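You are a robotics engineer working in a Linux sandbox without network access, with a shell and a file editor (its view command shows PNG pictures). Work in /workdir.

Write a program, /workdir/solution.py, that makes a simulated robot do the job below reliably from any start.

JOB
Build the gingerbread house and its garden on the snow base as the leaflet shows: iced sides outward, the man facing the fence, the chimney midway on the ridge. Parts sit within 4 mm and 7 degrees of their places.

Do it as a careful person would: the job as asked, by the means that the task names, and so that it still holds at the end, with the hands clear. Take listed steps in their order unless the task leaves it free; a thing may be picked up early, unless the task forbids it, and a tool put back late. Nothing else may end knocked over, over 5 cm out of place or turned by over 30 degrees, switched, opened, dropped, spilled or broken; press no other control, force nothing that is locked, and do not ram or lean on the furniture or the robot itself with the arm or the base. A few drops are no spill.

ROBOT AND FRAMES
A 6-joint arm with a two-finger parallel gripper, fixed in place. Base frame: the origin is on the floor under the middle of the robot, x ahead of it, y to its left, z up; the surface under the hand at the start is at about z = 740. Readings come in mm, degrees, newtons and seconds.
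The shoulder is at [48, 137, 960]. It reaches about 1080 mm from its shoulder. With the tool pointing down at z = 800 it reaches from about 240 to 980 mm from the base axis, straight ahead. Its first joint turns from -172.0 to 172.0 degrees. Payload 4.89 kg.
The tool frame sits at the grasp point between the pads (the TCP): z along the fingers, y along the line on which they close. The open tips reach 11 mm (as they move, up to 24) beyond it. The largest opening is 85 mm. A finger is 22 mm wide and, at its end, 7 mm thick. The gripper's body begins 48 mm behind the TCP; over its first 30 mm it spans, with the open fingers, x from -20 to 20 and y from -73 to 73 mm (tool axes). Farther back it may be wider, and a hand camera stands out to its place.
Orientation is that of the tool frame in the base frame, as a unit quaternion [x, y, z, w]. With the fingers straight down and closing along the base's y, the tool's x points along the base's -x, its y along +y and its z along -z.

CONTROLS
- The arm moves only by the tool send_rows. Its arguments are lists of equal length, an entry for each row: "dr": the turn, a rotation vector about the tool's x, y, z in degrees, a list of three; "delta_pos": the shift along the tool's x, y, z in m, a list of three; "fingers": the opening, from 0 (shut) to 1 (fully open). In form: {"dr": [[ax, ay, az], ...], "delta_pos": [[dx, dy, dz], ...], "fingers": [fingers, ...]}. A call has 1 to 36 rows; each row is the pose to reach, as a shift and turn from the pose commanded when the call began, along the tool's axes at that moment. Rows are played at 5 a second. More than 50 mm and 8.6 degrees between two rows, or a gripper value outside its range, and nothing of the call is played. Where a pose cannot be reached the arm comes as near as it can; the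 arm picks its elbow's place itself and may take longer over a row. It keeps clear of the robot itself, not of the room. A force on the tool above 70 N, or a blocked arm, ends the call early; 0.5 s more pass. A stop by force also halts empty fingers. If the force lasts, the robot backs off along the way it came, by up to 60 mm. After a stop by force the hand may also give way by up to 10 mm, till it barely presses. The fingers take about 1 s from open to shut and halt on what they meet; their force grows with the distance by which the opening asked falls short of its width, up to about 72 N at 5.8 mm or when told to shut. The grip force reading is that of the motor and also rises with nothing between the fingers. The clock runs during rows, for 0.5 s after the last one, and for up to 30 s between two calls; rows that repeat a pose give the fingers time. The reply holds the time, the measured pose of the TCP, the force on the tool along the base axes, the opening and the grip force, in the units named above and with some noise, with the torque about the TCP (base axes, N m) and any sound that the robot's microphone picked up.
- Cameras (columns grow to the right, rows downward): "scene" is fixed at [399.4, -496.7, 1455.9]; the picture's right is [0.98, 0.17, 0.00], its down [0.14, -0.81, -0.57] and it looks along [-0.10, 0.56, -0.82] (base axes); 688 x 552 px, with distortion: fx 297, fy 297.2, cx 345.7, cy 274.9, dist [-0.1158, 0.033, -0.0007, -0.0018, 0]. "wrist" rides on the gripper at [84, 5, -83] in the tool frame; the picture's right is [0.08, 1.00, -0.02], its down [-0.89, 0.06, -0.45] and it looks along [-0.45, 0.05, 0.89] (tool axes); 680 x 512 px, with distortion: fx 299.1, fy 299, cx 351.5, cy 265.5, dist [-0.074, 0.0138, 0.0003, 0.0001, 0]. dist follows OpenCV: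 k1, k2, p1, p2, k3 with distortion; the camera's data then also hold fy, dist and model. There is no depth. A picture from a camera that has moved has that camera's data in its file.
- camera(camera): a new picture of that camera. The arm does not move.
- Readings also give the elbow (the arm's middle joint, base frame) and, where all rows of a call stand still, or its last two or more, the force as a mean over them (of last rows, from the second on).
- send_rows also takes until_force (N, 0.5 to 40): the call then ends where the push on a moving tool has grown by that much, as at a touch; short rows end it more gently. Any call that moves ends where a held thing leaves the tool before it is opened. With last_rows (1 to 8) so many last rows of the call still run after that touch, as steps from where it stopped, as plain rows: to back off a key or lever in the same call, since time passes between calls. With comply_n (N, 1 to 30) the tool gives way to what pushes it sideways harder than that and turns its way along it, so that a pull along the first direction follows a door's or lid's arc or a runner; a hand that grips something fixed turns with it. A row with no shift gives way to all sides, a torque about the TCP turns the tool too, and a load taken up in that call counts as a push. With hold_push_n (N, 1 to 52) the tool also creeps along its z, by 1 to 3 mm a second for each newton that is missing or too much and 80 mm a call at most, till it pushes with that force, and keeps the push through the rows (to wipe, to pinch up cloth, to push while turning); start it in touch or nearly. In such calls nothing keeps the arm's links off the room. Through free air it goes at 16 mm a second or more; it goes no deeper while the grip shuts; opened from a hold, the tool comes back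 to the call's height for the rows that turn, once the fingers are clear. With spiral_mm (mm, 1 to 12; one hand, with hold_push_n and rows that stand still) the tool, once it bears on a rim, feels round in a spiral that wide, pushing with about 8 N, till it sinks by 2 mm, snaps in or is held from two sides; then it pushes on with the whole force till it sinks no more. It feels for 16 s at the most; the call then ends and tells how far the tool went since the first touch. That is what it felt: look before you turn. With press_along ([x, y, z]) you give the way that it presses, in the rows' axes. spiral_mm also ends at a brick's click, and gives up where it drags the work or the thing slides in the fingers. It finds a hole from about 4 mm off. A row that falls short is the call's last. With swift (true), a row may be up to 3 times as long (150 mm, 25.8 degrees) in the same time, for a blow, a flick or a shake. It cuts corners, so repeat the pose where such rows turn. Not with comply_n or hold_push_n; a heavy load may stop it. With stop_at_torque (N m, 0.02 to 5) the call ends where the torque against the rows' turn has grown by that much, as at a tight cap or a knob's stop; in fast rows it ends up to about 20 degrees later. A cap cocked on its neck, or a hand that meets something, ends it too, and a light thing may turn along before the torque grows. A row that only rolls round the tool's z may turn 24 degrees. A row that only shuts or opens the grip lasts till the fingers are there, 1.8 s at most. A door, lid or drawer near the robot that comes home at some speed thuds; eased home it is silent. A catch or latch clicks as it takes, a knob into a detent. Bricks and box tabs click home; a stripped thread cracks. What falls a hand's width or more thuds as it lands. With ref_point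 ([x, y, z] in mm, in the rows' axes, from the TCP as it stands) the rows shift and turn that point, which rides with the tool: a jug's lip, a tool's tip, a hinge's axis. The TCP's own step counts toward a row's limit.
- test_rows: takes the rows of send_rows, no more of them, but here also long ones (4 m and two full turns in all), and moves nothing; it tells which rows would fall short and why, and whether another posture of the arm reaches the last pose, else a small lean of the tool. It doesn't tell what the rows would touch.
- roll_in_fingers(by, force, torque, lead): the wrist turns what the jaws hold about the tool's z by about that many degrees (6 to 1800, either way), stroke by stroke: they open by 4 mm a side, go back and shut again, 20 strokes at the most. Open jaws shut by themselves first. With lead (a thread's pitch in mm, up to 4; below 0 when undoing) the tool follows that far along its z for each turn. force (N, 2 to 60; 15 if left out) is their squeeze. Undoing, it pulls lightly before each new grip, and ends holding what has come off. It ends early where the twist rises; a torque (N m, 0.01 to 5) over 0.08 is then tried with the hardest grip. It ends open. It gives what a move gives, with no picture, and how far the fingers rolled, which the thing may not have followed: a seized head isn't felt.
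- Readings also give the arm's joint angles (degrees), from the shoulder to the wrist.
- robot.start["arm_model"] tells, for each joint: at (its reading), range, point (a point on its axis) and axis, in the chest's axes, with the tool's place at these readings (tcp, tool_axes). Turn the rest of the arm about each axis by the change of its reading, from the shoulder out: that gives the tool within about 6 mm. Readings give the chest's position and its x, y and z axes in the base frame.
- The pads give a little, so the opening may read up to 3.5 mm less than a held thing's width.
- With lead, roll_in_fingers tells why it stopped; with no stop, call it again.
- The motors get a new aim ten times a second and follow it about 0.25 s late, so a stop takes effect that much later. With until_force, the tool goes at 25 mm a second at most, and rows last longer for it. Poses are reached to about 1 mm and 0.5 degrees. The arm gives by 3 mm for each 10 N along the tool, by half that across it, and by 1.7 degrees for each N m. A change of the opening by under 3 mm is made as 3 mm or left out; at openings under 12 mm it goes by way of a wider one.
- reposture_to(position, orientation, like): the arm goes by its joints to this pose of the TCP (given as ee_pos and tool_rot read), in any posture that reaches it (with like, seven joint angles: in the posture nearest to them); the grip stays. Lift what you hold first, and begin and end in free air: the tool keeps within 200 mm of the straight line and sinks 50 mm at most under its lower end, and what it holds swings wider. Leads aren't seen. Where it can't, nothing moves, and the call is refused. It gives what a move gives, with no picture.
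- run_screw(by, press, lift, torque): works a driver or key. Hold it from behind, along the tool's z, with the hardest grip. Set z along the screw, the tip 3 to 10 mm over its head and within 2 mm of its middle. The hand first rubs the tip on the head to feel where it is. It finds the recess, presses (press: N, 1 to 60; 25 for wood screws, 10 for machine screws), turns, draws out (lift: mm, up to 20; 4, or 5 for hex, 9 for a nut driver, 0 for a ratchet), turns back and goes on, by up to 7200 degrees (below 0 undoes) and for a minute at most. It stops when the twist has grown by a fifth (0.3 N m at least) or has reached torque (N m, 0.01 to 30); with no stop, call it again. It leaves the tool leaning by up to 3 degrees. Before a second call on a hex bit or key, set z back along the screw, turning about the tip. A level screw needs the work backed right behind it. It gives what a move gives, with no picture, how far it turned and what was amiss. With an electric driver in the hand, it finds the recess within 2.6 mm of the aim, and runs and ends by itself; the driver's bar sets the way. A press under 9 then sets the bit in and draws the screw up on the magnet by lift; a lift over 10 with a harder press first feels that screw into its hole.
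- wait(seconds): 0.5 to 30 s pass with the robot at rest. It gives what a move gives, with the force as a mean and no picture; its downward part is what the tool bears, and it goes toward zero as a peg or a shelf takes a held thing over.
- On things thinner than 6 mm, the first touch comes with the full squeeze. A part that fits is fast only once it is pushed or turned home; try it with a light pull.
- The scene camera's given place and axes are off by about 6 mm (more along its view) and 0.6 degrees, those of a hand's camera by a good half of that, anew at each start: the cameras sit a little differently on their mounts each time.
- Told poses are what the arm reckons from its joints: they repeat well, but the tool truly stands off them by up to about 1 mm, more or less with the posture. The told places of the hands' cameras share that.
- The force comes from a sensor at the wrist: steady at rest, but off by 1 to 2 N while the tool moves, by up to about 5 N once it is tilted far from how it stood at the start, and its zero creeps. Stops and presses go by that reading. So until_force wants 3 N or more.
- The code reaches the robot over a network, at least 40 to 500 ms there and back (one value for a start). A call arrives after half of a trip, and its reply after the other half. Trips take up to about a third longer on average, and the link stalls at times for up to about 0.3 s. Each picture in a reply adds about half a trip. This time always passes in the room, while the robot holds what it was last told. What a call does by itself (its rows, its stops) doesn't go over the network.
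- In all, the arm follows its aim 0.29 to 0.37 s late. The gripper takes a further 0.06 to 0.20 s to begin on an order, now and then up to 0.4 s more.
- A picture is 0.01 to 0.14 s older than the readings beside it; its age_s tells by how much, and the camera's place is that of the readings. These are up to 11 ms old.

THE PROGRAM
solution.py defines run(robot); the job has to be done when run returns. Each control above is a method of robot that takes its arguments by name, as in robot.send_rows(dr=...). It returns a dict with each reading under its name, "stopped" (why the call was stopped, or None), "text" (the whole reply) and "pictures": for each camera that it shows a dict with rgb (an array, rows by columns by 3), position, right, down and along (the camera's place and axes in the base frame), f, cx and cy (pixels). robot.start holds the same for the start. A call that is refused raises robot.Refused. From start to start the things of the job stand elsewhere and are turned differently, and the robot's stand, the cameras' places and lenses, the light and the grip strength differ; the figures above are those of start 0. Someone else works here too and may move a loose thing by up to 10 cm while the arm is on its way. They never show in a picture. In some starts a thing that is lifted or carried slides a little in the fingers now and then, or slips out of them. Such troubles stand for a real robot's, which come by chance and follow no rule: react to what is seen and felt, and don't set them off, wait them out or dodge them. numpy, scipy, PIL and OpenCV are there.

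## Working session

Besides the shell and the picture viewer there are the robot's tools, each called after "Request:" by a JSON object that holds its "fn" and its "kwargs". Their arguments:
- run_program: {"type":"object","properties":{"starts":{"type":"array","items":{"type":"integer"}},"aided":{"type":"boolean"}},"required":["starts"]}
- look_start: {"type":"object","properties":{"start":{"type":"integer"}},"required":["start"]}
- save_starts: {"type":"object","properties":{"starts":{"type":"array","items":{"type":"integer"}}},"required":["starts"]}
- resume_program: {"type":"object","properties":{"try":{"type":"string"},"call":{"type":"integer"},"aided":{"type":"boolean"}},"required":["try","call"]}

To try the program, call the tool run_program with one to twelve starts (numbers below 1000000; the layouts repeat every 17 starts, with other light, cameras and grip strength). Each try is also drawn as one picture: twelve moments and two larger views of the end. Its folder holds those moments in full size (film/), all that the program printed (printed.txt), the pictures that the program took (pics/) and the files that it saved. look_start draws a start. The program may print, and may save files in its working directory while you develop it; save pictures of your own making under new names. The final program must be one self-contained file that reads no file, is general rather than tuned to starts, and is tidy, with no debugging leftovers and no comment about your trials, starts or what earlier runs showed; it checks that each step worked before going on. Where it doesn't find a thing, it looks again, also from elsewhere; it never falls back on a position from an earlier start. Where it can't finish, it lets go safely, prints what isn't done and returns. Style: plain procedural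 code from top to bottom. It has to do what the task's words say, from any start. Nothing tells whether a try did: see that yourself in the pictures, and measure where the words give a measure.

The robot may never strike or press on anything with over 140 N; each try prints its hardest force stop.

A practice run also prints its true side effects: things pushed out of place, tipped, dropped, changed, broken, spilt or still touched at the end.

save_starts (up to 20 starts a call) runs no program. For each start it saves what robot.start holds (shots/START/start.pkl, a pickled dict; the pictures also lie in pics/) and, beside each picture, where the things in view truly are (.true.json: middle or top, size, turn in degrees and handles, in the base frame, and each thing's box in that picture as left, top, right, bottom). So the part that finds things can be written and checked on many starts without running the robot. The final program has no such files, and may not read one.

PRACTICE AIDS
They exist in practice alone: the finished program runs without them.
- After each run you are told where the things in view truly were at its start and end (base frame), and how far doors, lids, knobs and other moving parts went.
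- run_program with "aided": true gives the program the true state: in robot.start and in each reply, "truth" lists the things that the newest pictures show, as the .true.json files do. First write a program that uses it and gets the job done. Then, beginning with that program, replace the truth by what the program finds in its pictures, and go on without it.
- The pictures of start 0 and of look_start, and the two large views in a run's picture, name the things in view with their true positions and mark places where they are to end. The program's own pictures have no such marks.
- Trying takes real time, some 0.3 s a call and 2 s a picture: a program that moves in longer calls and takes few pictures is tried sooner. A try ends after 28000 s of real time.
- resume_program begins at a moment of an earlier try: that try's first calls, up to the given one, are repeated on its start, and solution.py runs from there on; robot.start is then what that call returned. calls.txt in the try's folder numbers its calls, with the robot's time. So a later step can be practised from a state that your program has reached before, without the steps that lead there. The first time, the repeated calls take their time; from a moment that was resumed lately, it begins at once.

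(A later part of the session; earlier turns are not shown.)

Request:
{"fn": "run_program", "kwargs": {"starts": [306,307,308,309,310,311,312,313,314,315]}}

```text
start 306: the program ran to its end; ended at 4373 s after 2297 calls; force stops 0; side effects: none; picture: runs/059_start306/film.png
truly, at the start (base frame, mm): snow base middle [649.0, 362.0, 749.0], turned -162.0 degrees; window gable middle [747.0, 691.0, 799.0], turned 96.0 degrees; door gable middle [782.0, 694.0, 799.0], turned 96.0 degrees; side wall middle [712.0, 687.0, 776.0], turned 96.0 degrees; roof panel middle [488.0, 642.0, 751.0], turned -72.0 degrees; lower tree half middle [826.0, 166.0, 777.0], turned 93.0 degrees; upper tree half middle [831.0, 83.0, 776.0], turned -87.0 degrees; biscuit fence middle [756.0, 162.0, 764.0], turned 93.0 degrees; cake pop middle [759.0, -21.0, 748.0], turned -115.0 degrees; side wall middle [677.0, 684.0, 776.0], turned 96.0 degrees; roof panel middle [609.0, 110.0, 751.0], turned -73.0 degrees; lower tree half middle [791.0, 164.0, 777.0], turned 93.0 degrees; upper tree half middle [796.0, 81.0, 776.0], turned -87.0 degrees; biscuit fence middle [720.0, 160.0, 764.0], turned 93.0 degrees; cake pop middle [560.0, -102.0, 748.0], turned -122.0 degrees; gingerbread man middle [760.0, 79.0, 778.0], turned 93.0 degrees
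truly, at the end (base frame, mm): snow base middle [647.0, 364.0, 749.0], turned -162.0 degrees; window gable middle [676.0, 273.0, 801.0], turned 18.0 degrees; door gable middle [644.0, 370.0, 801.0], turned -162.0 degrees; roof panel middle [625.0, 310.0, 837.0], turned -72.0 degrees; lower tree half middle [566.0, 290.0, 779.0], turned -162.0 degrees; upper tree half middle [565.0, 291.0, 795.0], turned -72.0 degrees; biscuit fence middle [567.0, 437.0, 766.0], turned 18.0 degrees; cake pop middle [674.0, 420.0, 776.0], turned 15.0 degrees; roof panel middle [696.0, 333.0, 837.0], turned 108.0 degrees; lower tree half middle [756.0, 353.0, 779.0], turned -162.0 degrees; upper tree half middle [756.0, 352.0, 795.0], turned -72.0 degrees; biscuit fence middle [669.0, 470.0, 766.0], turned 18.0 degrees; cake pop middle [720.0, 438.0, 776.0], turned 17.0 degrees; gingerbread man middle [554.0, 384.0, 780.0], turned -162.0 degrees; biscuit chimney middle [660.0, 322.0, 873.0], turned -162.0 degrees; red gumdrop middle [636.0, 397.0, 757.0], turned -140.0 degrees
The house and its garden are built.

start 307: the program ran to its end; ended at 1667 s after 836 calls; force stops 0; side effects: none; picture: runs/059_start307/film.png
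truly, at the start (base frame, mm): snow base middle [624.0, 298.0, 740.0], turned -89.0 degrees; window gable middle [774.0, 505.0, 790.0], turned 66.0 degrees; door gable middle [742.0, 519.0, 790.0], turned 66.0 degrees; side wall middle [709.0, 534.0, 768.0], turned 66.0 degrees; roof panel middle [454.0, 531.0, 741.0], turned -173.0 degrees; lower tree half middle [775.0, 94.0, 769.0], turned -89.0 degrees; upper tree half middle [778.0, 9.0, 768.0], turned -88.0 degrees; biscuit fence middle [703.0, 91.0, 755.0], turned 92.0 degrees; cake pop middle [448.0, -171.0, 738.0], turned 131.0 degrees; side wall middle [677.0, 548.0, 768.0], turned 66.0 degrees; roof panel middle [567.0, 4.0, 741.0], turned -82.0 degrees; lower tree half middle [739.0, 92.0, 769.0], turned 91.0 degrees; upper tree half middle [742.0, 8.0, 768.0], turned -88.0 degrees; biscuit fence middle [668.0, 90.0, 755.0], turned 92.0 degrees; cake pop middle [871.0, -24.0, 738.0], turned 167.0 degrees; gingerbread man middle [706.0, 7.0, 769.0], turned 92.0 degrees
truly, at the end (base frame, mm): snow base middle [624.0, 298.0, 740.0], turned -89.0 degrees; window gable middle [721.0, 299.0, 792.0], turned 91.0 degrees; door gable middle [618.0, 298.0, 792.0], turned -89.0 degrees; roof panel middle [669.0, 336.0, 829.0], turned -179.0 degrees; lower tree half middle [670.0, 197.0, 770.0], turned 91.0 degrees; upper tree half middle [668.0, 400.0, 786.0], turned -179.0 degrees; biscuit fence middle [529.0, 242.0, 757.0], turned 90.0 degrees; cake pop middle [578.0, 340.0, 768.0], turned 70.0 degrees; roof panel middle [670.0, 261.0, 829.0], turned 1.0 degrees; lower tree half middle [668.0, 400.0, 770.0], turned 91.0 degrees; upper tree half middle [670.0, 197.0, 786.0], turned 0.0 degrees; biscuit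 fence middle [528.0, 351.0, 757.0], turned 91.0 degrees; cake pop middle [574.0, 391.0, 768.0], turned -2.0 degrees; gingerbread man middle [576.0, 214.0, 771.0], turned -89.0 degrees; biscuit chimney middle [670.0, 298.0, 865.0], turned 91.0 degrees; red gumdrop middle [589.0, 297.0, 748.0], turned 103.0 degrees
The house and its garden are built.

start 308: the program ran to its end; ended at 2038 s after 1071 calls; force stops 0; side effects: none; picture: runs/059_start308/film.png
truly, at the start (base frame, mm): snow base middle [586.0, 346.0, 750.0], turned -70.0 degrees; window gable middle [704.0, 642.0, 807.0], turned -82.0 degrees; door gable middle [743.0, 648.0, 807.0], turned -82.0 degrees; side wall middle [664.0, 637.0, 781.0], turned 98.0 degrees; roof panel middle [529.0, 635.0, 752.0], turned -84.0 degrees; lower tree half middle [767.0, 148.0, 782.0], turned 94.0 degrees; upper tree half middle [774.0, 54.0, 781.0], turned -86.0 degrees; biscuit fence middle [687.0, 142.0, 768.0], turned 94.0 degrees; cake pop middle [569.0, 32.0, 748.0], turned 156.0 degrees; side wall middle [625.0, 631.0, 781.0], turned 98.0 degrees; roof panel middle [424.0, 62.0, 752.0], turned -34.0 degrees; lower tree half middle [727.0, 145.0, 782.0], turned 94.0 degrees; upper tree half middle [734.0, 51.0, 781.0], turned -86.0 degrees; biscuit fence middle [647.0, 139.0, 768.0], turned 94.0 degrees; cake pop middle [546.0, -62.0, 748.0], turned 22.0 degrees; gingerbread man middle [694.0, 47.0, 783.0], turned 94.0 degrees
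truly, at the end (base frame, mm): snow base middle [585.0, 348.0, 750.0], turned -70.0 degrees; window gable middle [687.0, 385.0, 809.0], turned 110.0 degrees; door gable middle [578.0, 345.0, 809.0], turned -70.0 degrees; side wall middle [651.0, 314.0, 783.0], turned 20.0 degrees; roof panel middle [618.0, 405.0, 850.0], turned -160.0 degrees; lower tree half middle [594.0, 471.0, 784.0], turned 110.0 degrees; upper tree half middle [671.0, 258.0, 802.0], turned 20.0 degrees; biscuit fence middle [464.0, 369.0, 770.0], turned 110.0 degrees; cake pop middle [498.0, 428.0, 781.0], turned 0.0 degrees; roof panel middle [647.0, 325.0, 850.0], turned 20.0 degrees; lower tree half middle [671.0, 259.0, 784.0], turned -70.0 degrees; upper tree half middle [594.0, 472.0, 802.0], turned 20.0 degrees; biscuit fence middle [505.0, 254.0, 770.0], turned 110.0 degrees; cake pop middle [521.0, 376.0, 781.0], turned 139.0 degrees; gingerbread man middle [565.0, 242.0, 786.0], turned -70.0 degrees; biscuit chimney middle [632.0, 365.0, 891.0], turned -70.0 degrees
Trying again, as the fingers did not get hold of the purple gumdrop.
The house and its garden are built.

start 309: the program ran to its end; ended at 1697 s after 914 calls; force stops 0; side effects: none; picture: runs/059_start309/film.png
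truly, at the start (base frame, mm): snow base middle [635.0, 328.0, 749.0], turned -52.0 degrees; window gable middle [587.0, 611.0, 801.0], turned 142.0 degrees; door gable middle [565.0, 582.0, 801.0], turned 142.0 degrees; side wall middle [542.0, 554.0, 778.0], turned 142.0 degrees; roof panel middle [383.0, 448.0, 751.0], turned -75.0 degrees; lower tree half middle [874.0, 244.0, 779.0], turned 130.0 degrees; upper tree half middle [927.0, 177.0, 778.0], turned -52.0 degrees; biscuit fence middle [817.0, 200.0, 765.0], turned 128.0 degrees; cake pop middle [704.0, -59.0, 748.0], turned 79.0 degrees; side wall middle [520.0, 525.0, 778.0], turned 142.0 degrees; roof panel middle [735.0, 104.0, 751.0], turned -42.0 degrees; lower tree half middle [846.0, 222.0, 779.0], turned 128.0 degrees; upper tree half middle [899.0, 154.0, 778.0], turned -52.0 degrees; biscuit fence middle [789.0, 177.0, 765.0], turned 128.0 degrees; cake pop middle [835.0, 16.0, 748.0], turned -32.0 degrees; gingerbread man middle [870.0, 132.0, 779.0], turned 128.0 degrees
truly, at the end (base frame, mm): snow base middle [635.0, 328.0, 749.0], turned -52.0 degrees; window gable middle [712.0, 389.0, 802.0], turned 128.0 degrees; door gable middle [630.0, 324.0, 802.0], turned -52.0 degrees; side wall middle [701.0, 318.0, 779.0], turned 38.0 degrees; roof panel middle [647.0, 387.0, 840.0], turned -142.0 degrees; lower tree half middle [735.0, 276.0, 780.0], turned 128.0 degrees; upper tree half middle [735.0, 276.0, 797.0], turned -142.0 degrees; biscuit fence middle [592.0, 224.0, 767.0], turned -52.0 degrees; cake pop middle [537.0, 373.0, 778.0], turned 144.0 degrees; side wall middle [640.0, 395.0, 779.0], turned -142.0 degrees; roof panel middle [695.0, 326.0, 840.0], turned 38.0 degrees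; lower tree half middle [607.0, 438.0, 780.0], turned 128.0 degrees; upper tree half middle [608.0, 438.0, 797.0], turned 38.0 degrees; biscuit fence middle [524.0, 311.0, 767.0], turned 128.0 degrees; cake pop middle [571.0, 334.0, 778.0], turned 140.0 degrees; gingerbread man middle [648.0, 231.0, 781.0], turned -52.0 degrees
Trying again, as the fingers did not get hold of the red gumdrop.
The house and its garden are built.

start 310: the program ran to its end; ended at 1551 s after 809 calls; force stops 0; side effects: none; picture: runs/059_start310/film.png
truly, at the start (base frame, mm): snow base middle [720.0, 235.0, 745.0], turned -86.0 degrees; window gable middle [848.0, 526.0, 802.0], turned 79.0 degrees; door gable middle [887.0, 518.0, 802.0], turned 79.0 degrees; side wall middle [809.0, 534.0, 777.0], turned 79.0 degrees; roof panel middle [646.0, 499.0, 748.0], turned -108.0 degrees; lower tree half middle [890.0, 18.0, 778.0], turned 91.0 degrees; upper tree half middle [890.0, -76.0, 777.0], turned -89.0 degrees; biscuit fence middle [810.0, 18.0, 763.0], turned 91.0 degrees; cake pop middle [516.0, 13.0, 744.0], turned -176.0 degrees; side wall middle [770.0, 541.0, 777.0], turned 79.0 degrees; roof panel middle [671.0, -45.0, 748.0], turned -70.0 degrees; lower tree half middle [850.0, 18.0, 778.0], turned 91.0 degrees; upper tree half middle [851.0, -76.0, 777.0], turned -89.0 degrees; biscuit fence middle [771.0, 17.0, 763.0], turned 91.0 degrees; cake pop middle [870.0, -148.0, 751.0], turned 18.0 degrees; gingerbread man middle [811.0, -76.0, 779.0], turned 91.0 degrees
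truly, at the end (base frame, mm): snow base middle [720.0, 235.0, 745.0], turned -86.0 degrees; window gable middle [828.0, 242.0, 804.0], turned 94.0 degrees; door gable middle [713.0, 235.0, 804.0], turned -86.0 degrees; side wall middle [774.0, 185.0, 779.0], turned 4.0 degrees; roof panel middle [769.0, 280.0, 845.0], turned -176.0 degrees; lower tree half middle [763.0, 351.0, 780.0], turned 94.0 degrees; upper tree half middle [763.0, 351.0, 798.0], turned -176.0 degrees; biscuit fence middle [618.0, 167.0, 765.0], turned 94.0 degrees; cake pop middle [667.0, 280.0, 777.0], turned 78.0 degrees; roof panel middle [774.0, 196.0, 845.0], turned 4.0 degrees; lower tree half middle [778.0, 125.0, 780.0], turned 94.0 degrees; upper tree half middle [779.0, 125.0, 798.0], turned 4.0 degrees; biscuit fence middle [610.0, 288.0, 765.0], turned 94.0 degrees; cake pop middle [659.0, 335.0, 777.0], turned 2.0 degrees; gingerbread man middle [673.0, 139.0, 781.0], turned -86.0 degrees; biscuit chimney middle [771.0, 238.0, 886.0], turned 94.0 degrees
The house and its garden are built.

start 311: the program ran to its end; ended at 1537 s after 816 calls; force stops 0; side effects: none; picture: runs/059_start311/film.png
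truly, at the start (base frame, mm): snow base middle [686.0, 308.0, 751.0], turned -93.0 degrees; window gable middle [746.0, 598.0, 808.0], turned -83.0 degrees; door gable middle [786.0, 603.0, 808.0], turned -83.0 degrees; side wall middle [706.0, 594.0, 782.0], turned 97.0 degrees; roof panel middle [658.0, 741.0, 753.0], turned 174.0 degrees; lower tree half middle [782.0, 88.0, 783.0], turned 86.0 degrees; upper tree half middle [774.0, -6.0, 782.0], turned -94.0 degrees; biscuit fence middle [702.0, 94.0, 769.0], turned 86.0 degrees; cake pop middle [739.0, -125.0, 749.0], turned -120.0 degrees; side wall middle [667.0, 589.0, 782.0], turned 97.0 degrees; roof panel middle [463.0, 71.0, 753.0], turned -15.0 degrees; lower tree half middle [742.0, 91.0, 783.0], turned 85.0 degrees; upper tree half middle [735.0, -3.0, 782.0], turned -94.0 degrees; biscuit fence middle [662.0, 97.0, 769.0], turned 86.0 degrees; cake pop middle [810.0, 23.0, 757.0], turned 63.0 degrees; gingerbread man middle [695.0, 0.0, 784.0], turned 86.0 degrees
truly, at the end (base frame, mm): snow base middle [684.0, 308.0, 751.0], turned -93.0 degrees; window gable middle [792.0, 303.0, 810.0], turned 87.0 degrees; door gable middle [677.0, 309.0, 810.0], turned -93.0 degrees; side wall middle [732.0, 252.0, 784.0], turned -3.0 degrees; roof panel middle [732.0, 264.0, 851.0], turned -3.0 degrees; lower tree half middle [729.0, 192.0, 785.0], turned 87.0 degrees; upper tree half middle [740.0, 419.0, 803.0], turned 177.0 degrees; biscuit fence middle [573.0, 253.0, 771.0], turned 87.0 degrees; cake pop middle [635.0, 359.0, 782.0], turned 72.0 degrees; roof panel middle [735.0, 349.0, 851.0], turned 177.0 degrees; lower tree half middle [740.0, 419.0, 785.0], turned 87.0 degrees; upper tree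 half middle [729.0, 192.0, 803.0], turned 177.0 degrees; biscuit fence middle [579.0, 375.0, 771.0], turned 87.0 degrees; cake pop middle [634.0, 416.0, 782.0], turned -4.0 degrees; gingerbread man middle [624.0, 218.0, 786.0], turned -93.0 degrees; biscuit chimney middle [734.0, 306.0, 892.0], turned -93.0 degrees
The house and its garden are built.

start 312: the program ran to its end; ended at 2145 s after 1170 calls; force stops 0; side effects: none; picture: runs/059_start312/film.png
truly, at the start (base frame, mm): snow base middle [607.0, 214.0, 743.0], turned -175.0 degrees; window gable middle [812.0, 446.0, 799.0], turned 83.0 degrees; door gable middle [774.0, 451.0, 799.0], turned 83.0 degrees; side wall middle [736.0, 456.0, 774.0], turned 83.0 degrees; roof panel middle [584.0, 457.0, 746.0], turned -92.0 degrees; lower tree half middle [775.0, -57.0, 775.0], turned 87.0 degrees; upper tree half middle [771.0, -148.0, 774.0], turned -93.0 degrees; biscuit fence middle [698.0, -53.0, 761.0], turned 87.0 degrees; cake pop middle [577.0, 36.0, 742.0], turned -118.0 degrees; side wall middle [697.0, 461.0, 774.0], turned 83.0 degrees; roof panel middle [583.0, -67.0, 746.0], turned -94.0 degrees; lower tree half middle [737.0, -55.0, 775.0], turned 87.0 degrees; upper tree half middle [733.0, -147.0, 774.0], turned -93.0 degrees; biscuit fence middle [659.0, -52.0, 761.0], turned 87.0 degrees; cake pop middle [347.0, 101.0, 742.0], turned 4.0 degrees; gingerbread man middle [694.0, -145.0, 776.0], turned 87.0 degrees
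truly, at the end (base frame, mm): snow base middle [607.0, 214.0, 743.0], turned -175.0 degrees; window gable middle [615.0, 110.0, 801.0], turned 5.0 degrees; door gable middle [607.0, 221.0, 801.0], turned -175.0 degrees; side wall middle [558.0, 161.0, 776.0], turned -85.0 degrees; roof panel middle [652.0, 167.0, 841.0], turned 95.0 degrees; lower tree half middle [501.0, 156.0, 777.0], turned -175.0 degrees; upper tree half middle [500.0, 156.0, 794.0], turned -86.0 degrees; biscuit fence middle [539.0, 313.0, 763.0], turned -175.0 degrees; cake pop middle [704.0, 275.0, 774.0], turned -27.0 degrees; roof panel middle [570.0, 162.0, 841.0], turned -85.0 degrees; lower tree half middle [720.0, 174.0, 777.0], turned -175.0 degrees; upper tree half middle [721.0, 174.0, 794.0], turned -86.0 degrees; biscuit fence middle [658.0, 322.0, 763.0], turned 5.0 degrees; cake pop middle [650.0, 267.0, 774.0], turned -17.0 degrees; gingerbread man middle [513.0, 259.0, 778.0], turned -175.0 degrees; biscuit chimney middle [611.0, 166.0, 880.0], turned -175.0 degrees
The house and its garden are built.

start 313: the program ran to its end; ended at 2310 s after 1233 calls; force stops 0; side effects: none; picture: runs/059_start313/film.png
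truly, at the start (base frame, mm): snow base middle [618.0, 459.0, 748.0], turned -99.0 degrees; window gable middle [677.0, 765.0, 802.0], turned 110.0 degrees; door gable middle [713.0, 778.0, 802.0], turned 110.0 degrees; side wall middle [642.0, 753.0, 778.0], turned 110.0 degrees; roof panel middle [288.0, 652.0, 750.0], turned -83.0 degrees; lower tree half middle [750.0, 219.0, 779.0], turned 106.0 degrees; upper tree half middle [774.0, 132.0, 778.0], turned -74.0 degrees; biscuit fence middle [677.0, 198.0, 765.0], turned 106.0 degrees; cake pop middle [369.0, 520.0, 747.0], turned 33.0 degrees; side wall middle [606.0, 740.0, 778.0], turned 110.0 degrees; roof panel middle [521.0, 140.0, 750.0], turned 180.0 degrees; lower tree half middle [714.0, 208.0, 779.0], turned 106.0 degrees; upper tree half middle [738.0, 122.0, 778.0], turned -74.0 degrees; biscuit fence middle [641.0, 188.0, 765.0], turned 106.0 degrees; cake pop middle [408.0, 367.0, 747.0], turned 13.0 degrees; gingerbread man middle [701.0, 112.0, 780.0], turned 106.0 degrees
truly, at the end (base frame, mm): snow base middle [618.0, 459.0, 748.0], turned -99.0 degrees; window gable middle [719.0, 443.0, 804.0], turned 81.0 degrees; door gable middle [611.0, 460.0, 804.0], turned -99.0 degrees; side wall middle [657.0, 401.0, 780.0], turned -9.0 degrees; roof panel middle [672.0, 491.0, 843.0], turned 171.0 degrees; lower tree half middle [682.0, 558.0, 781.0], turned 81.0 degrees; upper tree half middle [648.0, 345.0, 798.0], turned 171.0 degrees; biscuit fence middle [509.0, 418.0, 767.0], turned 81.0 degrees; cake pop middle [582.0, 565.0, 778.0], turned 21.0 degrees; roof panel middle [660.0, 412.0, 843.0], turned -9.0 degrees; lower tree half middle [648.0, 345.0, 781.0], turned -99.0 degrees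; upper tree half middle [682.0, 558.0, 798.0], turned -9.0 degrees; biscuit fence middle [527.0, 532.0, 767.0], turned 81.0 degrees; cake pop middle [578.0, 512.0, 778.0], turned 63.0 degrees; gingerbread man middle [553.0, 380.0, 782.0], turned -99.0 degrees; biscuit chimney middle [665.0, 452.0, 882.0], turned -99.0 degrees
The house and its garden are built.

start 314: the program ran to its end; ended at 1600 s after 865 calls; force stops 0; side effects: none; picture: runs/059_start314/film.png
truly, at the start (base frame, mm): snow base middle [773.0, -389.0, 749.0], turned -133.0 degrees; window gable middle [974.0, -254.0, 805.0], turned -135.0 degrees; door gable middle [1002.0, -282.0, 805.0], turned -135.0 degrees; side wall middle [946.0, -226.0, 780.0], turned 45.0 degrees; roof panel middle [665.0, -136.0, 751.0], turned 122.0 degrees; lower tree half middle [702.0, -653.0, 781.0], turned 40.0 degrees; upper tree half middle [631.0, -713.0, 780.0], turned -140.0 degrees; biscuit fence middle [651.0, -593.0, 767.0], turned 40.0 degrees; cake pop middle [536.0, -323.0, 748.0], turned 169.0 degrees; side wall middle [918.0, -199.0, 780.0], turned 45.0 degrees; roof panel middle [509.0, -522.0, 751.0], turned -120.0 degrees; lower tree half middle [677.0, -623.0, 781.0], turned -140.0 degrees; upper tree half middle [605.0, -683.0, 780.0], turned -140.0 degrees; biscuit fence middle [626.0, -563.0, 767.0], turned 40.0 degrees; cake pop middle [405.0, -545.0, 748.0], turned -78.0 degrees; gingerbread man middle [580.0, -653.0, 782.0], turned 40.0 degrees
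truly, at the end (base frame, mm): snow base middle [770.0, -388.0, 749.0], turned -133.0 degrees; window gable middle [848.0, -461.0, 807.0], turned 47.0 degrees; door gable middle [765.0, -383.0, 807.0], turned -133.0 degrees; side wall middle [770.0, -461.0, 782.0], turned -43.0 degrees; roof panel middle [778.0, -452.0, 848.0], turned -43.0 degrees; lower tree half middle [730.0, -504.0, 783.0], turned 47.0 degrees; upper tree half middle [730.0, -505.0, 801.0], turned -43.0 degrees; biscuit fence middle [651.0, -360.0, 769.0], turned 47.0 degrees; cake pop middle [766.0, -320.0, 780.0], turned 36.0 degrees; roof panel middle [834.0, -390.0, 848.0], turned 137.0 degrees; lower tree half middle [882.0, -340.0, 783.0], turned 47.0 degrees; upper tree half middle [883.0, -340.0, 801.0], turned 137.0 degrees; biscuit fence middle [733.0, -272.0, 769.0], turned 47.0 degrees; cake pop middle [801.0, -276.0, 780.0], turned -27.0 degrees; gingerbread man middle [669.0, -418.0, 784.0], turned -133.0 degrees; biscuit chimney middle [807.0, -422.0, 888.0], turned 47.0 degrees
The house and its garden are built.

start 315: the program ran to its end; ended at 1882 s after 868 calls; force stops 0; side effects: none; picture: runs/059_start315/film.png
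truly, at the start (base frame, mm): snow base middle [691.0, 259.0, 741.0], turned -78.0 degrees; window gable middle [831.0, 503.0, 792.0], turned 56.0 degrees; door gable middle [801.0, 523.0, 792.0], turned 56.0 degrees; side wall middle [772.0, 543.0, 769.0], turned 56.0 degrees; roof panel middle [604.0, 485.0, 743.0], turned -110.0 degrees; lower tree half middle [812.0, 16.0, 770.0], turned 92.0 degrees; upper tree half middle [814.0, -69.0, 769.0], turned -88.0 degrees; biscuit fence middle [740.0, 14.0, 757.0], turned 92.0 degrees; cake pop middle [886.0, -160.0, 740.0], turned 90.0 degrees; side wall middle [742.0, 563.0, 769.0], turned -124.0 degrees; roof panel middle [594.0, -129.0, 743.0], turned 103.0 degrees; lower tree half middle [776.0, 15.0, 770.0], turned 92.0 degrees; upper tree half middle [779.0, -70.0, 769.0], turned -88.0 degrees; biscuit fence middle [704.0, 12.0, 757.0], turned 92.0 degrees; cake pop middle [824.0, -185.0, 740.0], turned -152.0 degrees; gingerbread man middle [743.0, -71.0, 771.0], turned 92.0 degrees
truly, at the end (base frame, mm): snow base middle [690.0, 260.0, 741.0], turned -78.0 degrees; window gable middle [785.0, 279.0, 794.0], turned 102.0 degrees; door gable middle [684.0, 258.0, 794.0], turned -78.0 degrees; side wall middle [744.0, 222.0, 771.0], turned 12.0 degrees; roof panel middle [742.0, 231.0, 831.0], turned 12.0 degrees; lower tree half middle [755.0, 170.0, 772.0], turned 102.0 degrees; upper tree half middle [755.0, 169.0, 788.0], turned 12.0 degrees; biscuit fence middle [607.0, 186.0, 759.0], turned 102.0 degrees; cake pop middle [622.0, 342.0, 769.0], turned 14.0 degrees; side wall middle [724.0, 317.0, 771.0], turned -168.0 degrees; roof panel middle [726.0, 306.0, 831.0], turned -168.0 degrees;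 lower tree half middle [714.0, 369.0, 772.0], turned 102.0 degrees; upper tree half middle [714.0, 368.0, 788.0], turned 12.0 degrees; biscuit fence middle [585.0, 294.0, 759.0], turned 102.0 degrees; cake pop middle [636.0, 293.0, 769.0], turned 87.0 degrees; gingerbread man middle [658.0, 169.0, 773.0], turned -78.0 degrees
The house and its garden are built.
```

```bash
cd /workdir; cmp solution.py tmp/final3.py && echo same; cat dev/endviews.py; cat dev/t60.py; ls runs/059_start306 runs/059_start306/film; python3 dev/endviews.py 059_start306 059_start307 059_start308 059_start309 059_start310 059_start311 059_start312 059_start313 059_start314 059_start315
```

```text
same
import sys,glob,os,re
from PIL import Image
for d in sys.argv[1:]:
    fs=sorted(glob.glob(f'runs/{d}/pics/*_wrist.png'),key=lambda f:int(os.path.basename(f).split('_')[0]))
    ims=[Image.open(f).convert('RGB') for f in fs[-5:]]
    film=Image.open(f'runs/{d}/film.png').convert('RGB').crop((640,600,1280,1000)).resize((819,512)).crop((70,0,750,512))
    ims.append(film)
    out=Image.new('RGB',(680*3,512*2))
    for i,m in enumerate(ims): out.paste(m,((i%3)*680,(i//3)*512))
    out.save(f'tmp/end_{d}.png')
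    print(d,[os.path.basename(f) for f in fs[-5:]])
import numpy as np
N=dict(door=(0,-7),win=(0,103),base=(0,0),chim=(0,48),man=(88,-52),f1=(58,-102),f2=(-58,-102),p1=(-46,-48),p2=(-100,-52),t1=(108,48),t2=(-108,48),r1=(40,48),r2=(-40,48))
D={286:dict(base=(641,232),door=(634,233),win=(735,222),chim=(686,227),man=(584,156),f1=(541,188),f2=(552,296),p1=(600,280),p2=(602,330),t1=(675,128),t2=(695,327),r1=(680,191),r2=(688,265)),
287:dict(base=(729,337),door=(722,335),win=(833,367),chim=(777,350),man=(701,232),f1=(641,249),f2=(608,367),p1=(666,370),p2=(646,424),t1=(809,241),t2=(747,461),r1=(789,309),r2=(767,392)),
288:dict(base=(757,-156),door=(749,-156),win=(863,-160),chim=(806,-158),man=(700,-245),f1=(649,-213),p1=(709,-107),p2=(706,-51),t1=(802,-269),t2=(810,-47),r1=(805,-200),r2=(808,-117)),
289:dict(base=(646,362),door=(644,368),win=(675,272),chim=(659,320),man=(553,383),f1=(566,435),f2=(667,469),p1=(672,418),p2=(719,437),t1=(565,289),t2=(755,352),r1=(624,308),r2=(695,332)),
290:dict(base=(624,297),door=(617,297),win=(720,298),chim=(669,298),man=(576,215),f1=(529,242),f2=(528,351),p1=(578,340),p2=(574,391),t1=(670,197),t2=(668,399),r1=(669,260),r2=(669,336)),
291:dict(base=(584,346),door=(578,344),win=(686,384),chim=(631,363),man=(566,241),f1=(505,252),f2=(463,366),p1=(520,374),p2=(497,425),t1=(671,257),t2=(592,470),r1=(646,324),r2=(617,403)),
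292:dict(base=(635,327),door=(630,323),win=(713,387),chim=(671,355),man=(648,230),f1=(592,223),f2=(524,310),p1=(572,333),p2=(537,371),t1=(734,274),t2=(607,437),r1=(695,325),r2=(648,385)),
293:dict(base=(719,237),door=(711,237),win=(826,243),man=(669,142),f1=(616,171),f2=(609,292),p1=(666,283),p2=(659,338),t1=(775,128),t2=(763,352),r1=(771,198),r2=(766,282)),
294:dict(base=(684,307),door=(677,308),win=(793,302),chim=(735,305),man=(625,217),f1=(573,252),f2=(579,373),p1=(636,358),p2=(634,415),t1=(729,191),t2=(740,418),r1=(733,262),r2=(738,347)),
295:dict(base=(607,214),door=(606,221),win=(615,110),chim=(611,165),man=(513,260),f1=(539,313),f2=(657,323),p1=(649,266),p2=(704,275),t1=(501,156),t2=(720,174),r1=(570,162),r2=(652,169))}
for s,d in D.items():
    ref=[k for k in d if k in('base','door','win','t1','t2','f1','f2')]
    A=np.array([[complex(*N[k]),1] for k in ref]); b=np.array([complex(*d[k]) for k in ref])
    c=np.linalg.lstsq(A,b,rcond=None)[0]
    print(s,'scale %.3f'%abs(c[0]),' '.join(f'{k}:{abs(c[0]*complex(*N[k])+c[1]-complex(*d[k])):.1f}' for k in d))
runs/059_start306:
calls.txt
film
film.png
pics
printed.txt
solution.py

runs/059_start306/film:
00_0s.png
01_75s.png
02_241s.png
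03_376s.png
04_715s.png
05_1085s.png
06_1482s.png
07_2022s.png
08_2756s.png
09_3219s.png
10_3757s.png
11_4373s.png
059_start306 ['2366_wrist.png', '2368_wrist.png', '2370_wrist.png', '2372_wrist.png', '2374_wrist.png']
059_start307 ['887_wrist.png', '889_wrist.png', '891_wrist.png', '893_wrist.png', '895_wrist.png']
059_start308 ['1126_wrist.png', '1128_wrist.png', '1130_wrist.png', '1132_wrist.png', '1134_wrist.png']
059_start309 ['966_wrist.png', '968_wrist.png', '970_wrist.png', '972_wrist.png', '974_wrist.png']
059_start310 ['861_wrist.png', '864_wrist.png', '866_wrist.png', '868_wrist.png', '870_wrist.png']
059_start311 ['866_wrist.png', '868_wrist.png', '870_wrist.png', '872_wrist.png', '874_wrist.png']
059_start312 ['1225_wrist.png', '1227_wrist.png', '1229_wrist.png', '1231_wrist.png', '1234_wrist.png']
059_start313 ['1289_wrist.png', '1291_wrist.png', '1293_wrist.png', '1295_wrist.png', '1297_wrist.png']
059_start314 ['913_wrist.png', '915_wrist.png', '917_wrist.png', '919_wrist.png', '922_wrist.png']
059_start315 ['921_wrist.png', '923_wrist.png', '925_wrist.png', '927_wrist.png', '929_wrist.png']
```

```bash
cd /workdir && cat > dev/t76.py <<'E'
import numpy as np
N=dict(door=(0,-7),win=(0,103),base=(0,0),chim=(0,48),man=(88,-52),f=[(58,-102),(-58,-102)],p=[(-46,-48),(-100,-52)],t=[(108,48),(-108,48)],u=[(108,48),(-108,48)],r=[(40.3,48),(-40.3,48)],s=[(51.5,48),(-51.5,48)],red=(0,-38))
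D={306:dict(base=(647,364,749),win=(676,273,801),door=(644,370,801),r=[(625,310,837),(696,333,837)],t=[(566,290,779),(756,353,779)],u=[(565,291,795),(756,352,795)],f=[(567,437,766),(669,470,766)],p=[(674,420,776),(720,438,776)],man=(554,384,780),chim=(660,322,873),red=(636,397,757)),
307:dict(base=(624,298,740),win=(721,299,792),door=(618,298,792),r=[(669,336,829),(670,261,829)],t=[(670,197,770),(668,400,770)],u=[(668,400,786),(670,197,786)],f=[(529,242,757),(528,351,757)],p=[(578,340,768),(574,391,768)],man=(576,214,771),chim=(670,298,865),red=(589,297,748)),
308:dict(base=(585,348,750),win=(687,385,809),door=(578,345,809),s=[(651,314,783)],r=[(618,405,850),(647,325,850)],t=[(594,471,784),(671,259,784)],u=[(671,258,802),(594,472,802)],f=[(464,369,770),(505,254,770)],p=[(498,428,781),(521,376,781)],man=(565,242,786),chim=(632,365,891)),
309:dict(base=(635,328,749),win=(712,389,802),door=(630,324,802),s=[(701,318,779),(640,395,779)],r=[(647,387,840),(695,326,840)],t=[(735,276,780),(607,438,780)],u=[(735,276,797),(608,438,797)],f=[(592,224,767),(524,311,767)],p=[(537,373,778),(571,334,778)],man=(648,231,781)),
310:dict(base=(720,235,745),win=(828,242,804),door=(713,235,804),s=[(774,185,779)],r=[(769,280,845),(774,196,845)],t=[(763,351,780),(778,125,780)],u=[(763,351,798),(779,125,798)],f=[(618,167,765),(610,288,765)],p=[(667,280,777),(659,335,777)],man=(673,139,781),chim=(771,238,886)),
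311:dict(base=(684,308,751),win=(792,303,810),door=(677,309,810),s=[(732,252,784)],r=[(732,264,851),(735,349,851)],t=[(729,192,785),(740,419,785)],u=[(740,419,803),(729,192,803)],f=[(573,253,771),(579,375,771)],p=[(635,359,782),(634,416,782)],man=(624,218,786),chim=(734,306,892)),
312:dict(base=(607,214,743),win=(615,110,801),door=(607,221,801),s=[(558,161,776)],r=[(652,167,841),(570,162,841)],t=[(501,156,777),(720,174,777)],u=[(500,156,794),(721,174,794)],f=[(539,313,763),(658,322,763)],p=[(704,275,774),(650,267,774)],man=(513,259,778),chim=(611,166,880)),
313:dict(base=(618,459,748),win=(719,443,804),door=(611,460,804),s=[(657,401,780)],r=[(672,491,843),(660,412,843)],t=[(682,558,781),(648,345,781)],u=[(648,345,798),(682,558,798)],f=[(509,418,767),(527,532,767)],p=[(582,565,778),(578,512,778)],man=(553,380,782),chim=(665,452,882)),
314:dict(base=(770,-388,749),win=(848,-461,807),door=(765,-383,807),s=[(770,-461,782)],r=[(778,-452,848),(834,-390,848)],t=[(730,-504,783),(882,-340,783)],u=[(730,-505,801),(883,-340,801)],f=[(651,-360,769),(733,-272,769)],p=[(766,-320,780),(801,-276,780)],man=(669,-418,784),chim=(807,-422,888)),
315:dict(base=(690,260,741),win=(785,279,794),door=(684,258,794),s=[(744,222,771),(724,317,771)],r=[(742,231,831),(726,306,831)],t=[(755,170,772),(714,369,772)],u=[(755,169,788),(714,368,788)],f=[(607,186,759),(585,294,759)],p=[(622,342,769),(636,293,769)],man=(658,169,773))}
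L=lambda v: v if isinstance(v,list) else [v]
for s,d in D.items():
    c=np.linalg.lstsq(np.array([[complex(*N[k]),1] for k in('base','door','win')]),np.array([complex(*d[k][:2]) for k in('base','door','win')]),rcond=None)[0]
    P=[(k,min((complex(*n) for n in L(N[k])),key=lambda n:abs(c[0]*n+c[1]-complex(*p[:2]))),p) for k in d for p in L(d[k])]
    R=[x for x in P if x[0] in('base','door','win','t','f')]
    c=np.linalg.lstsq(np.array([[n,1] for _,n,_ in R]),np.array([complex(*p[:2]) for *_,p in R]),rcond=None)[0]
    print(s,'s %.3f'%abs(c[0]),' '.join(f'{k}:{abs(c[0]*n+c[1]-complex(*p[:2])):.1f}/{(p[2]-d["base"][2])/abs(c[0]):.0f}' for k,n,p in P))
E
python3 dev/t76.py; for s in 306 307 312 313; do echo $s; awk '{print $4}' runs/059_start$s/calls.txt | sort | uniq -c | tr '\n' ' '; echo; awk '$4=="camera"{ if ($1-p>45) printf "%d-%d ", p, $1; p=$1}' runs/059_start$s/calls.txt; echo; done
```

```text
306 s 0.926 base:0.2/0 win:0.5/56 door:0.9/56 r:0.2/95 r:0.2/95 t:0.6/32 t:0.5/32 u:0.8/50 u:0.6/50 f:0.4/18 f:0.4/18 p:0.9/29 p:0.2/29 man:0.6/33 chim:0.8/134 red:0.2/9
307 s 0.939 base:0.2/0 win:0.1/55 door:0.4/55 r:0.3/95 r:0.5/95 t:0.4/32 t:0.2/32 u:0.2/49 u:0.4/49 f:0.3/18 f:0.3/18 p:0.8/30 p:0.3/30 man:0.8/33 chim:0.9/133 red:0.7/9
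308 s 1.048 base:0.2/0 win:0.5/56 door:0.5/56 s:0.3/31 r:0.3/95 r:0.4/95 t:0.5/32 t:0.4/32 u:0.6/50 u:0.5/50 f:0.4/19 f:0.4/19 p:0.2/30 p:0.4/30 man:0.7/34 chim:0.4/134
309 s 0.957 base:0.2/0 win:0.3/55 door:0.4/55 s:0.4/31 s:0.5/31 r:0.1/95 r:0.4/95 t:0.5/32 t:0.3/32 u:0.5/50 u:1.1/50 f:0.6/19 f:0.3/19 p:0.7/30 p:0.6/30 man:0.2/33
310 s 1.047 base:0.4/0 win:0.1/56 door:0.7/56 s:0.6/32 r:1.3/96 r:0.7/96 t:0.0/33 t:0.4/33 u:0.0/51 u:1.0/51 f:0.2/19 f:0.4/19 p:0.5/31 p:0.7/31 man:0.9/34 chim:0.5/135
311 s 1.054 base:0.4/0 win:0.3/56 door:0.6/56 s:0.6/31 r:0.7/95 r:1.7/95 t:0.4/32 t:0.5/32 u:0.5/49 u:0.4/49 f:0.4/19 f:0.5/19 p:0.8/29 p:0.6/29 man:0.6/33 chim:0.4/134
312 s 1.018 base:0.1/0 win:0.6/57 door:0.7/57 s:0.5/32 r:1.6/96 r:0.2/96 t:0.5/33 t:0.4/33 u:1.2/50 u:0.6/50 f:0.7/20 f:0.6/20 p:0.2/30 p:0.7/30 man:0.7/34 chim:0.8/135
313 s 0.995 base:0.0/0 win:0.2/56 door:0.1/56 s:0.1/32 r:0.6/95 r:1.2/95 t:0.4/33 t:0.4/33 u:0.4/50 u:0.4/50 f:0.3/19 f:0.2/19 p:0.7/30 p:0.3/30 man:0.7/34 chim:0.5/135
314 s 1.037 base:0.3/0 win:0.2/56 door:0.6/56 s:0.2/32 r:0.6/95 r:1.5/95 t:0.0/33 t:0.5/33 u:1.0/50 u:0.6/50 f:0.3/19 f:0.2/19 p:0.8/30 p:0.7/30 man:0.9/34 chim:0.8/134
315 s 0.943 base:0.3/0 win:0.5/56 door:0.5/56 s:0.7/32 s:0.8/32 r:0.8/95 r:0.7/95 t:0.7/33 t:0.4/33 u:0.3/50 u:0.7/50 f:0.7/19 f:0.3/19 p:1.0/30 p:1.0/30 man:1.1/34
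306
    154 camera    2041 send_rows     102 wait 
425-755 780-1308 1346-1460 1479-1863 
307
    151 camera     595 send_rows      90 wait 

312
    156 camera     900 send_rows     114 wait 
442-556 627-705 
313
    159 camera     978 send_rows      96 wait 
411-543 568-682 700-814 
```

View /workdir/tmp/end_059_start306.png

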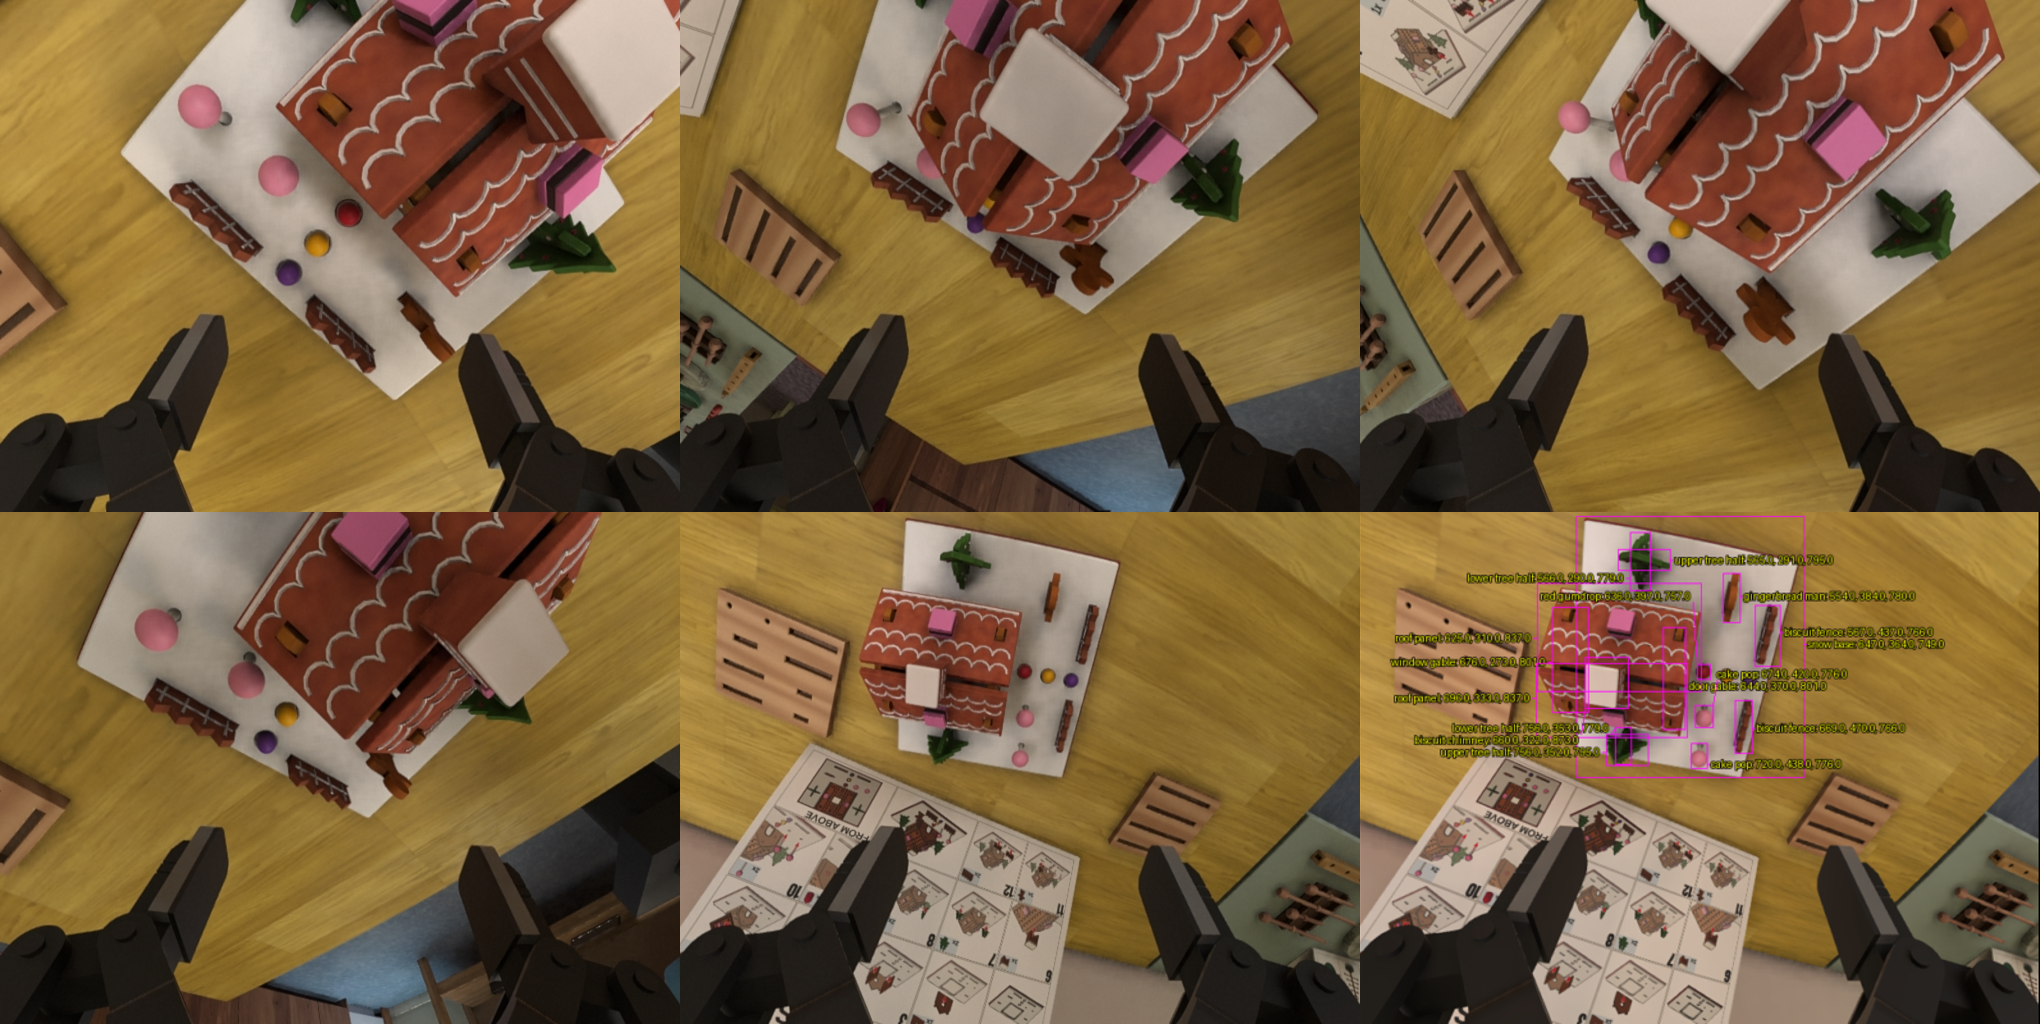

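```bash
cd /workdir && cat > dev/endviews2.py <<'E'
import sys,glob,os
from PIL import Image
rows=sys.argv[2:]
out=Image.new('RGB',(510*4,384*len(rows)))
for r,d in enumerate(rows):
    fs=sorted(glob.glob(f'runs/{d}/pics/*_wrist.png'),key=lambda f:int(os.path.basename(f).split('_')[0]))
    for i,f in enumerate([fs[-5],fs[-4],fs[-2],fs[-1]]):
        out.paste(Image.open(f).convert('RGB').resize((510,384),Image.LANCZOS),(i*510,r*384))
out.save(sys.argv[1])
E
python3 dev/endviews2.py tmp/e1.png 059_start307 059_start308 059_start309; python3 dev/endviews2.py tmp/e2.png 059_start310 059_start311 059_start312; python3 dev/endviews2.py tmp/e3.png 059_start313 059_start314 059_start315
```

```text
(no output)
```

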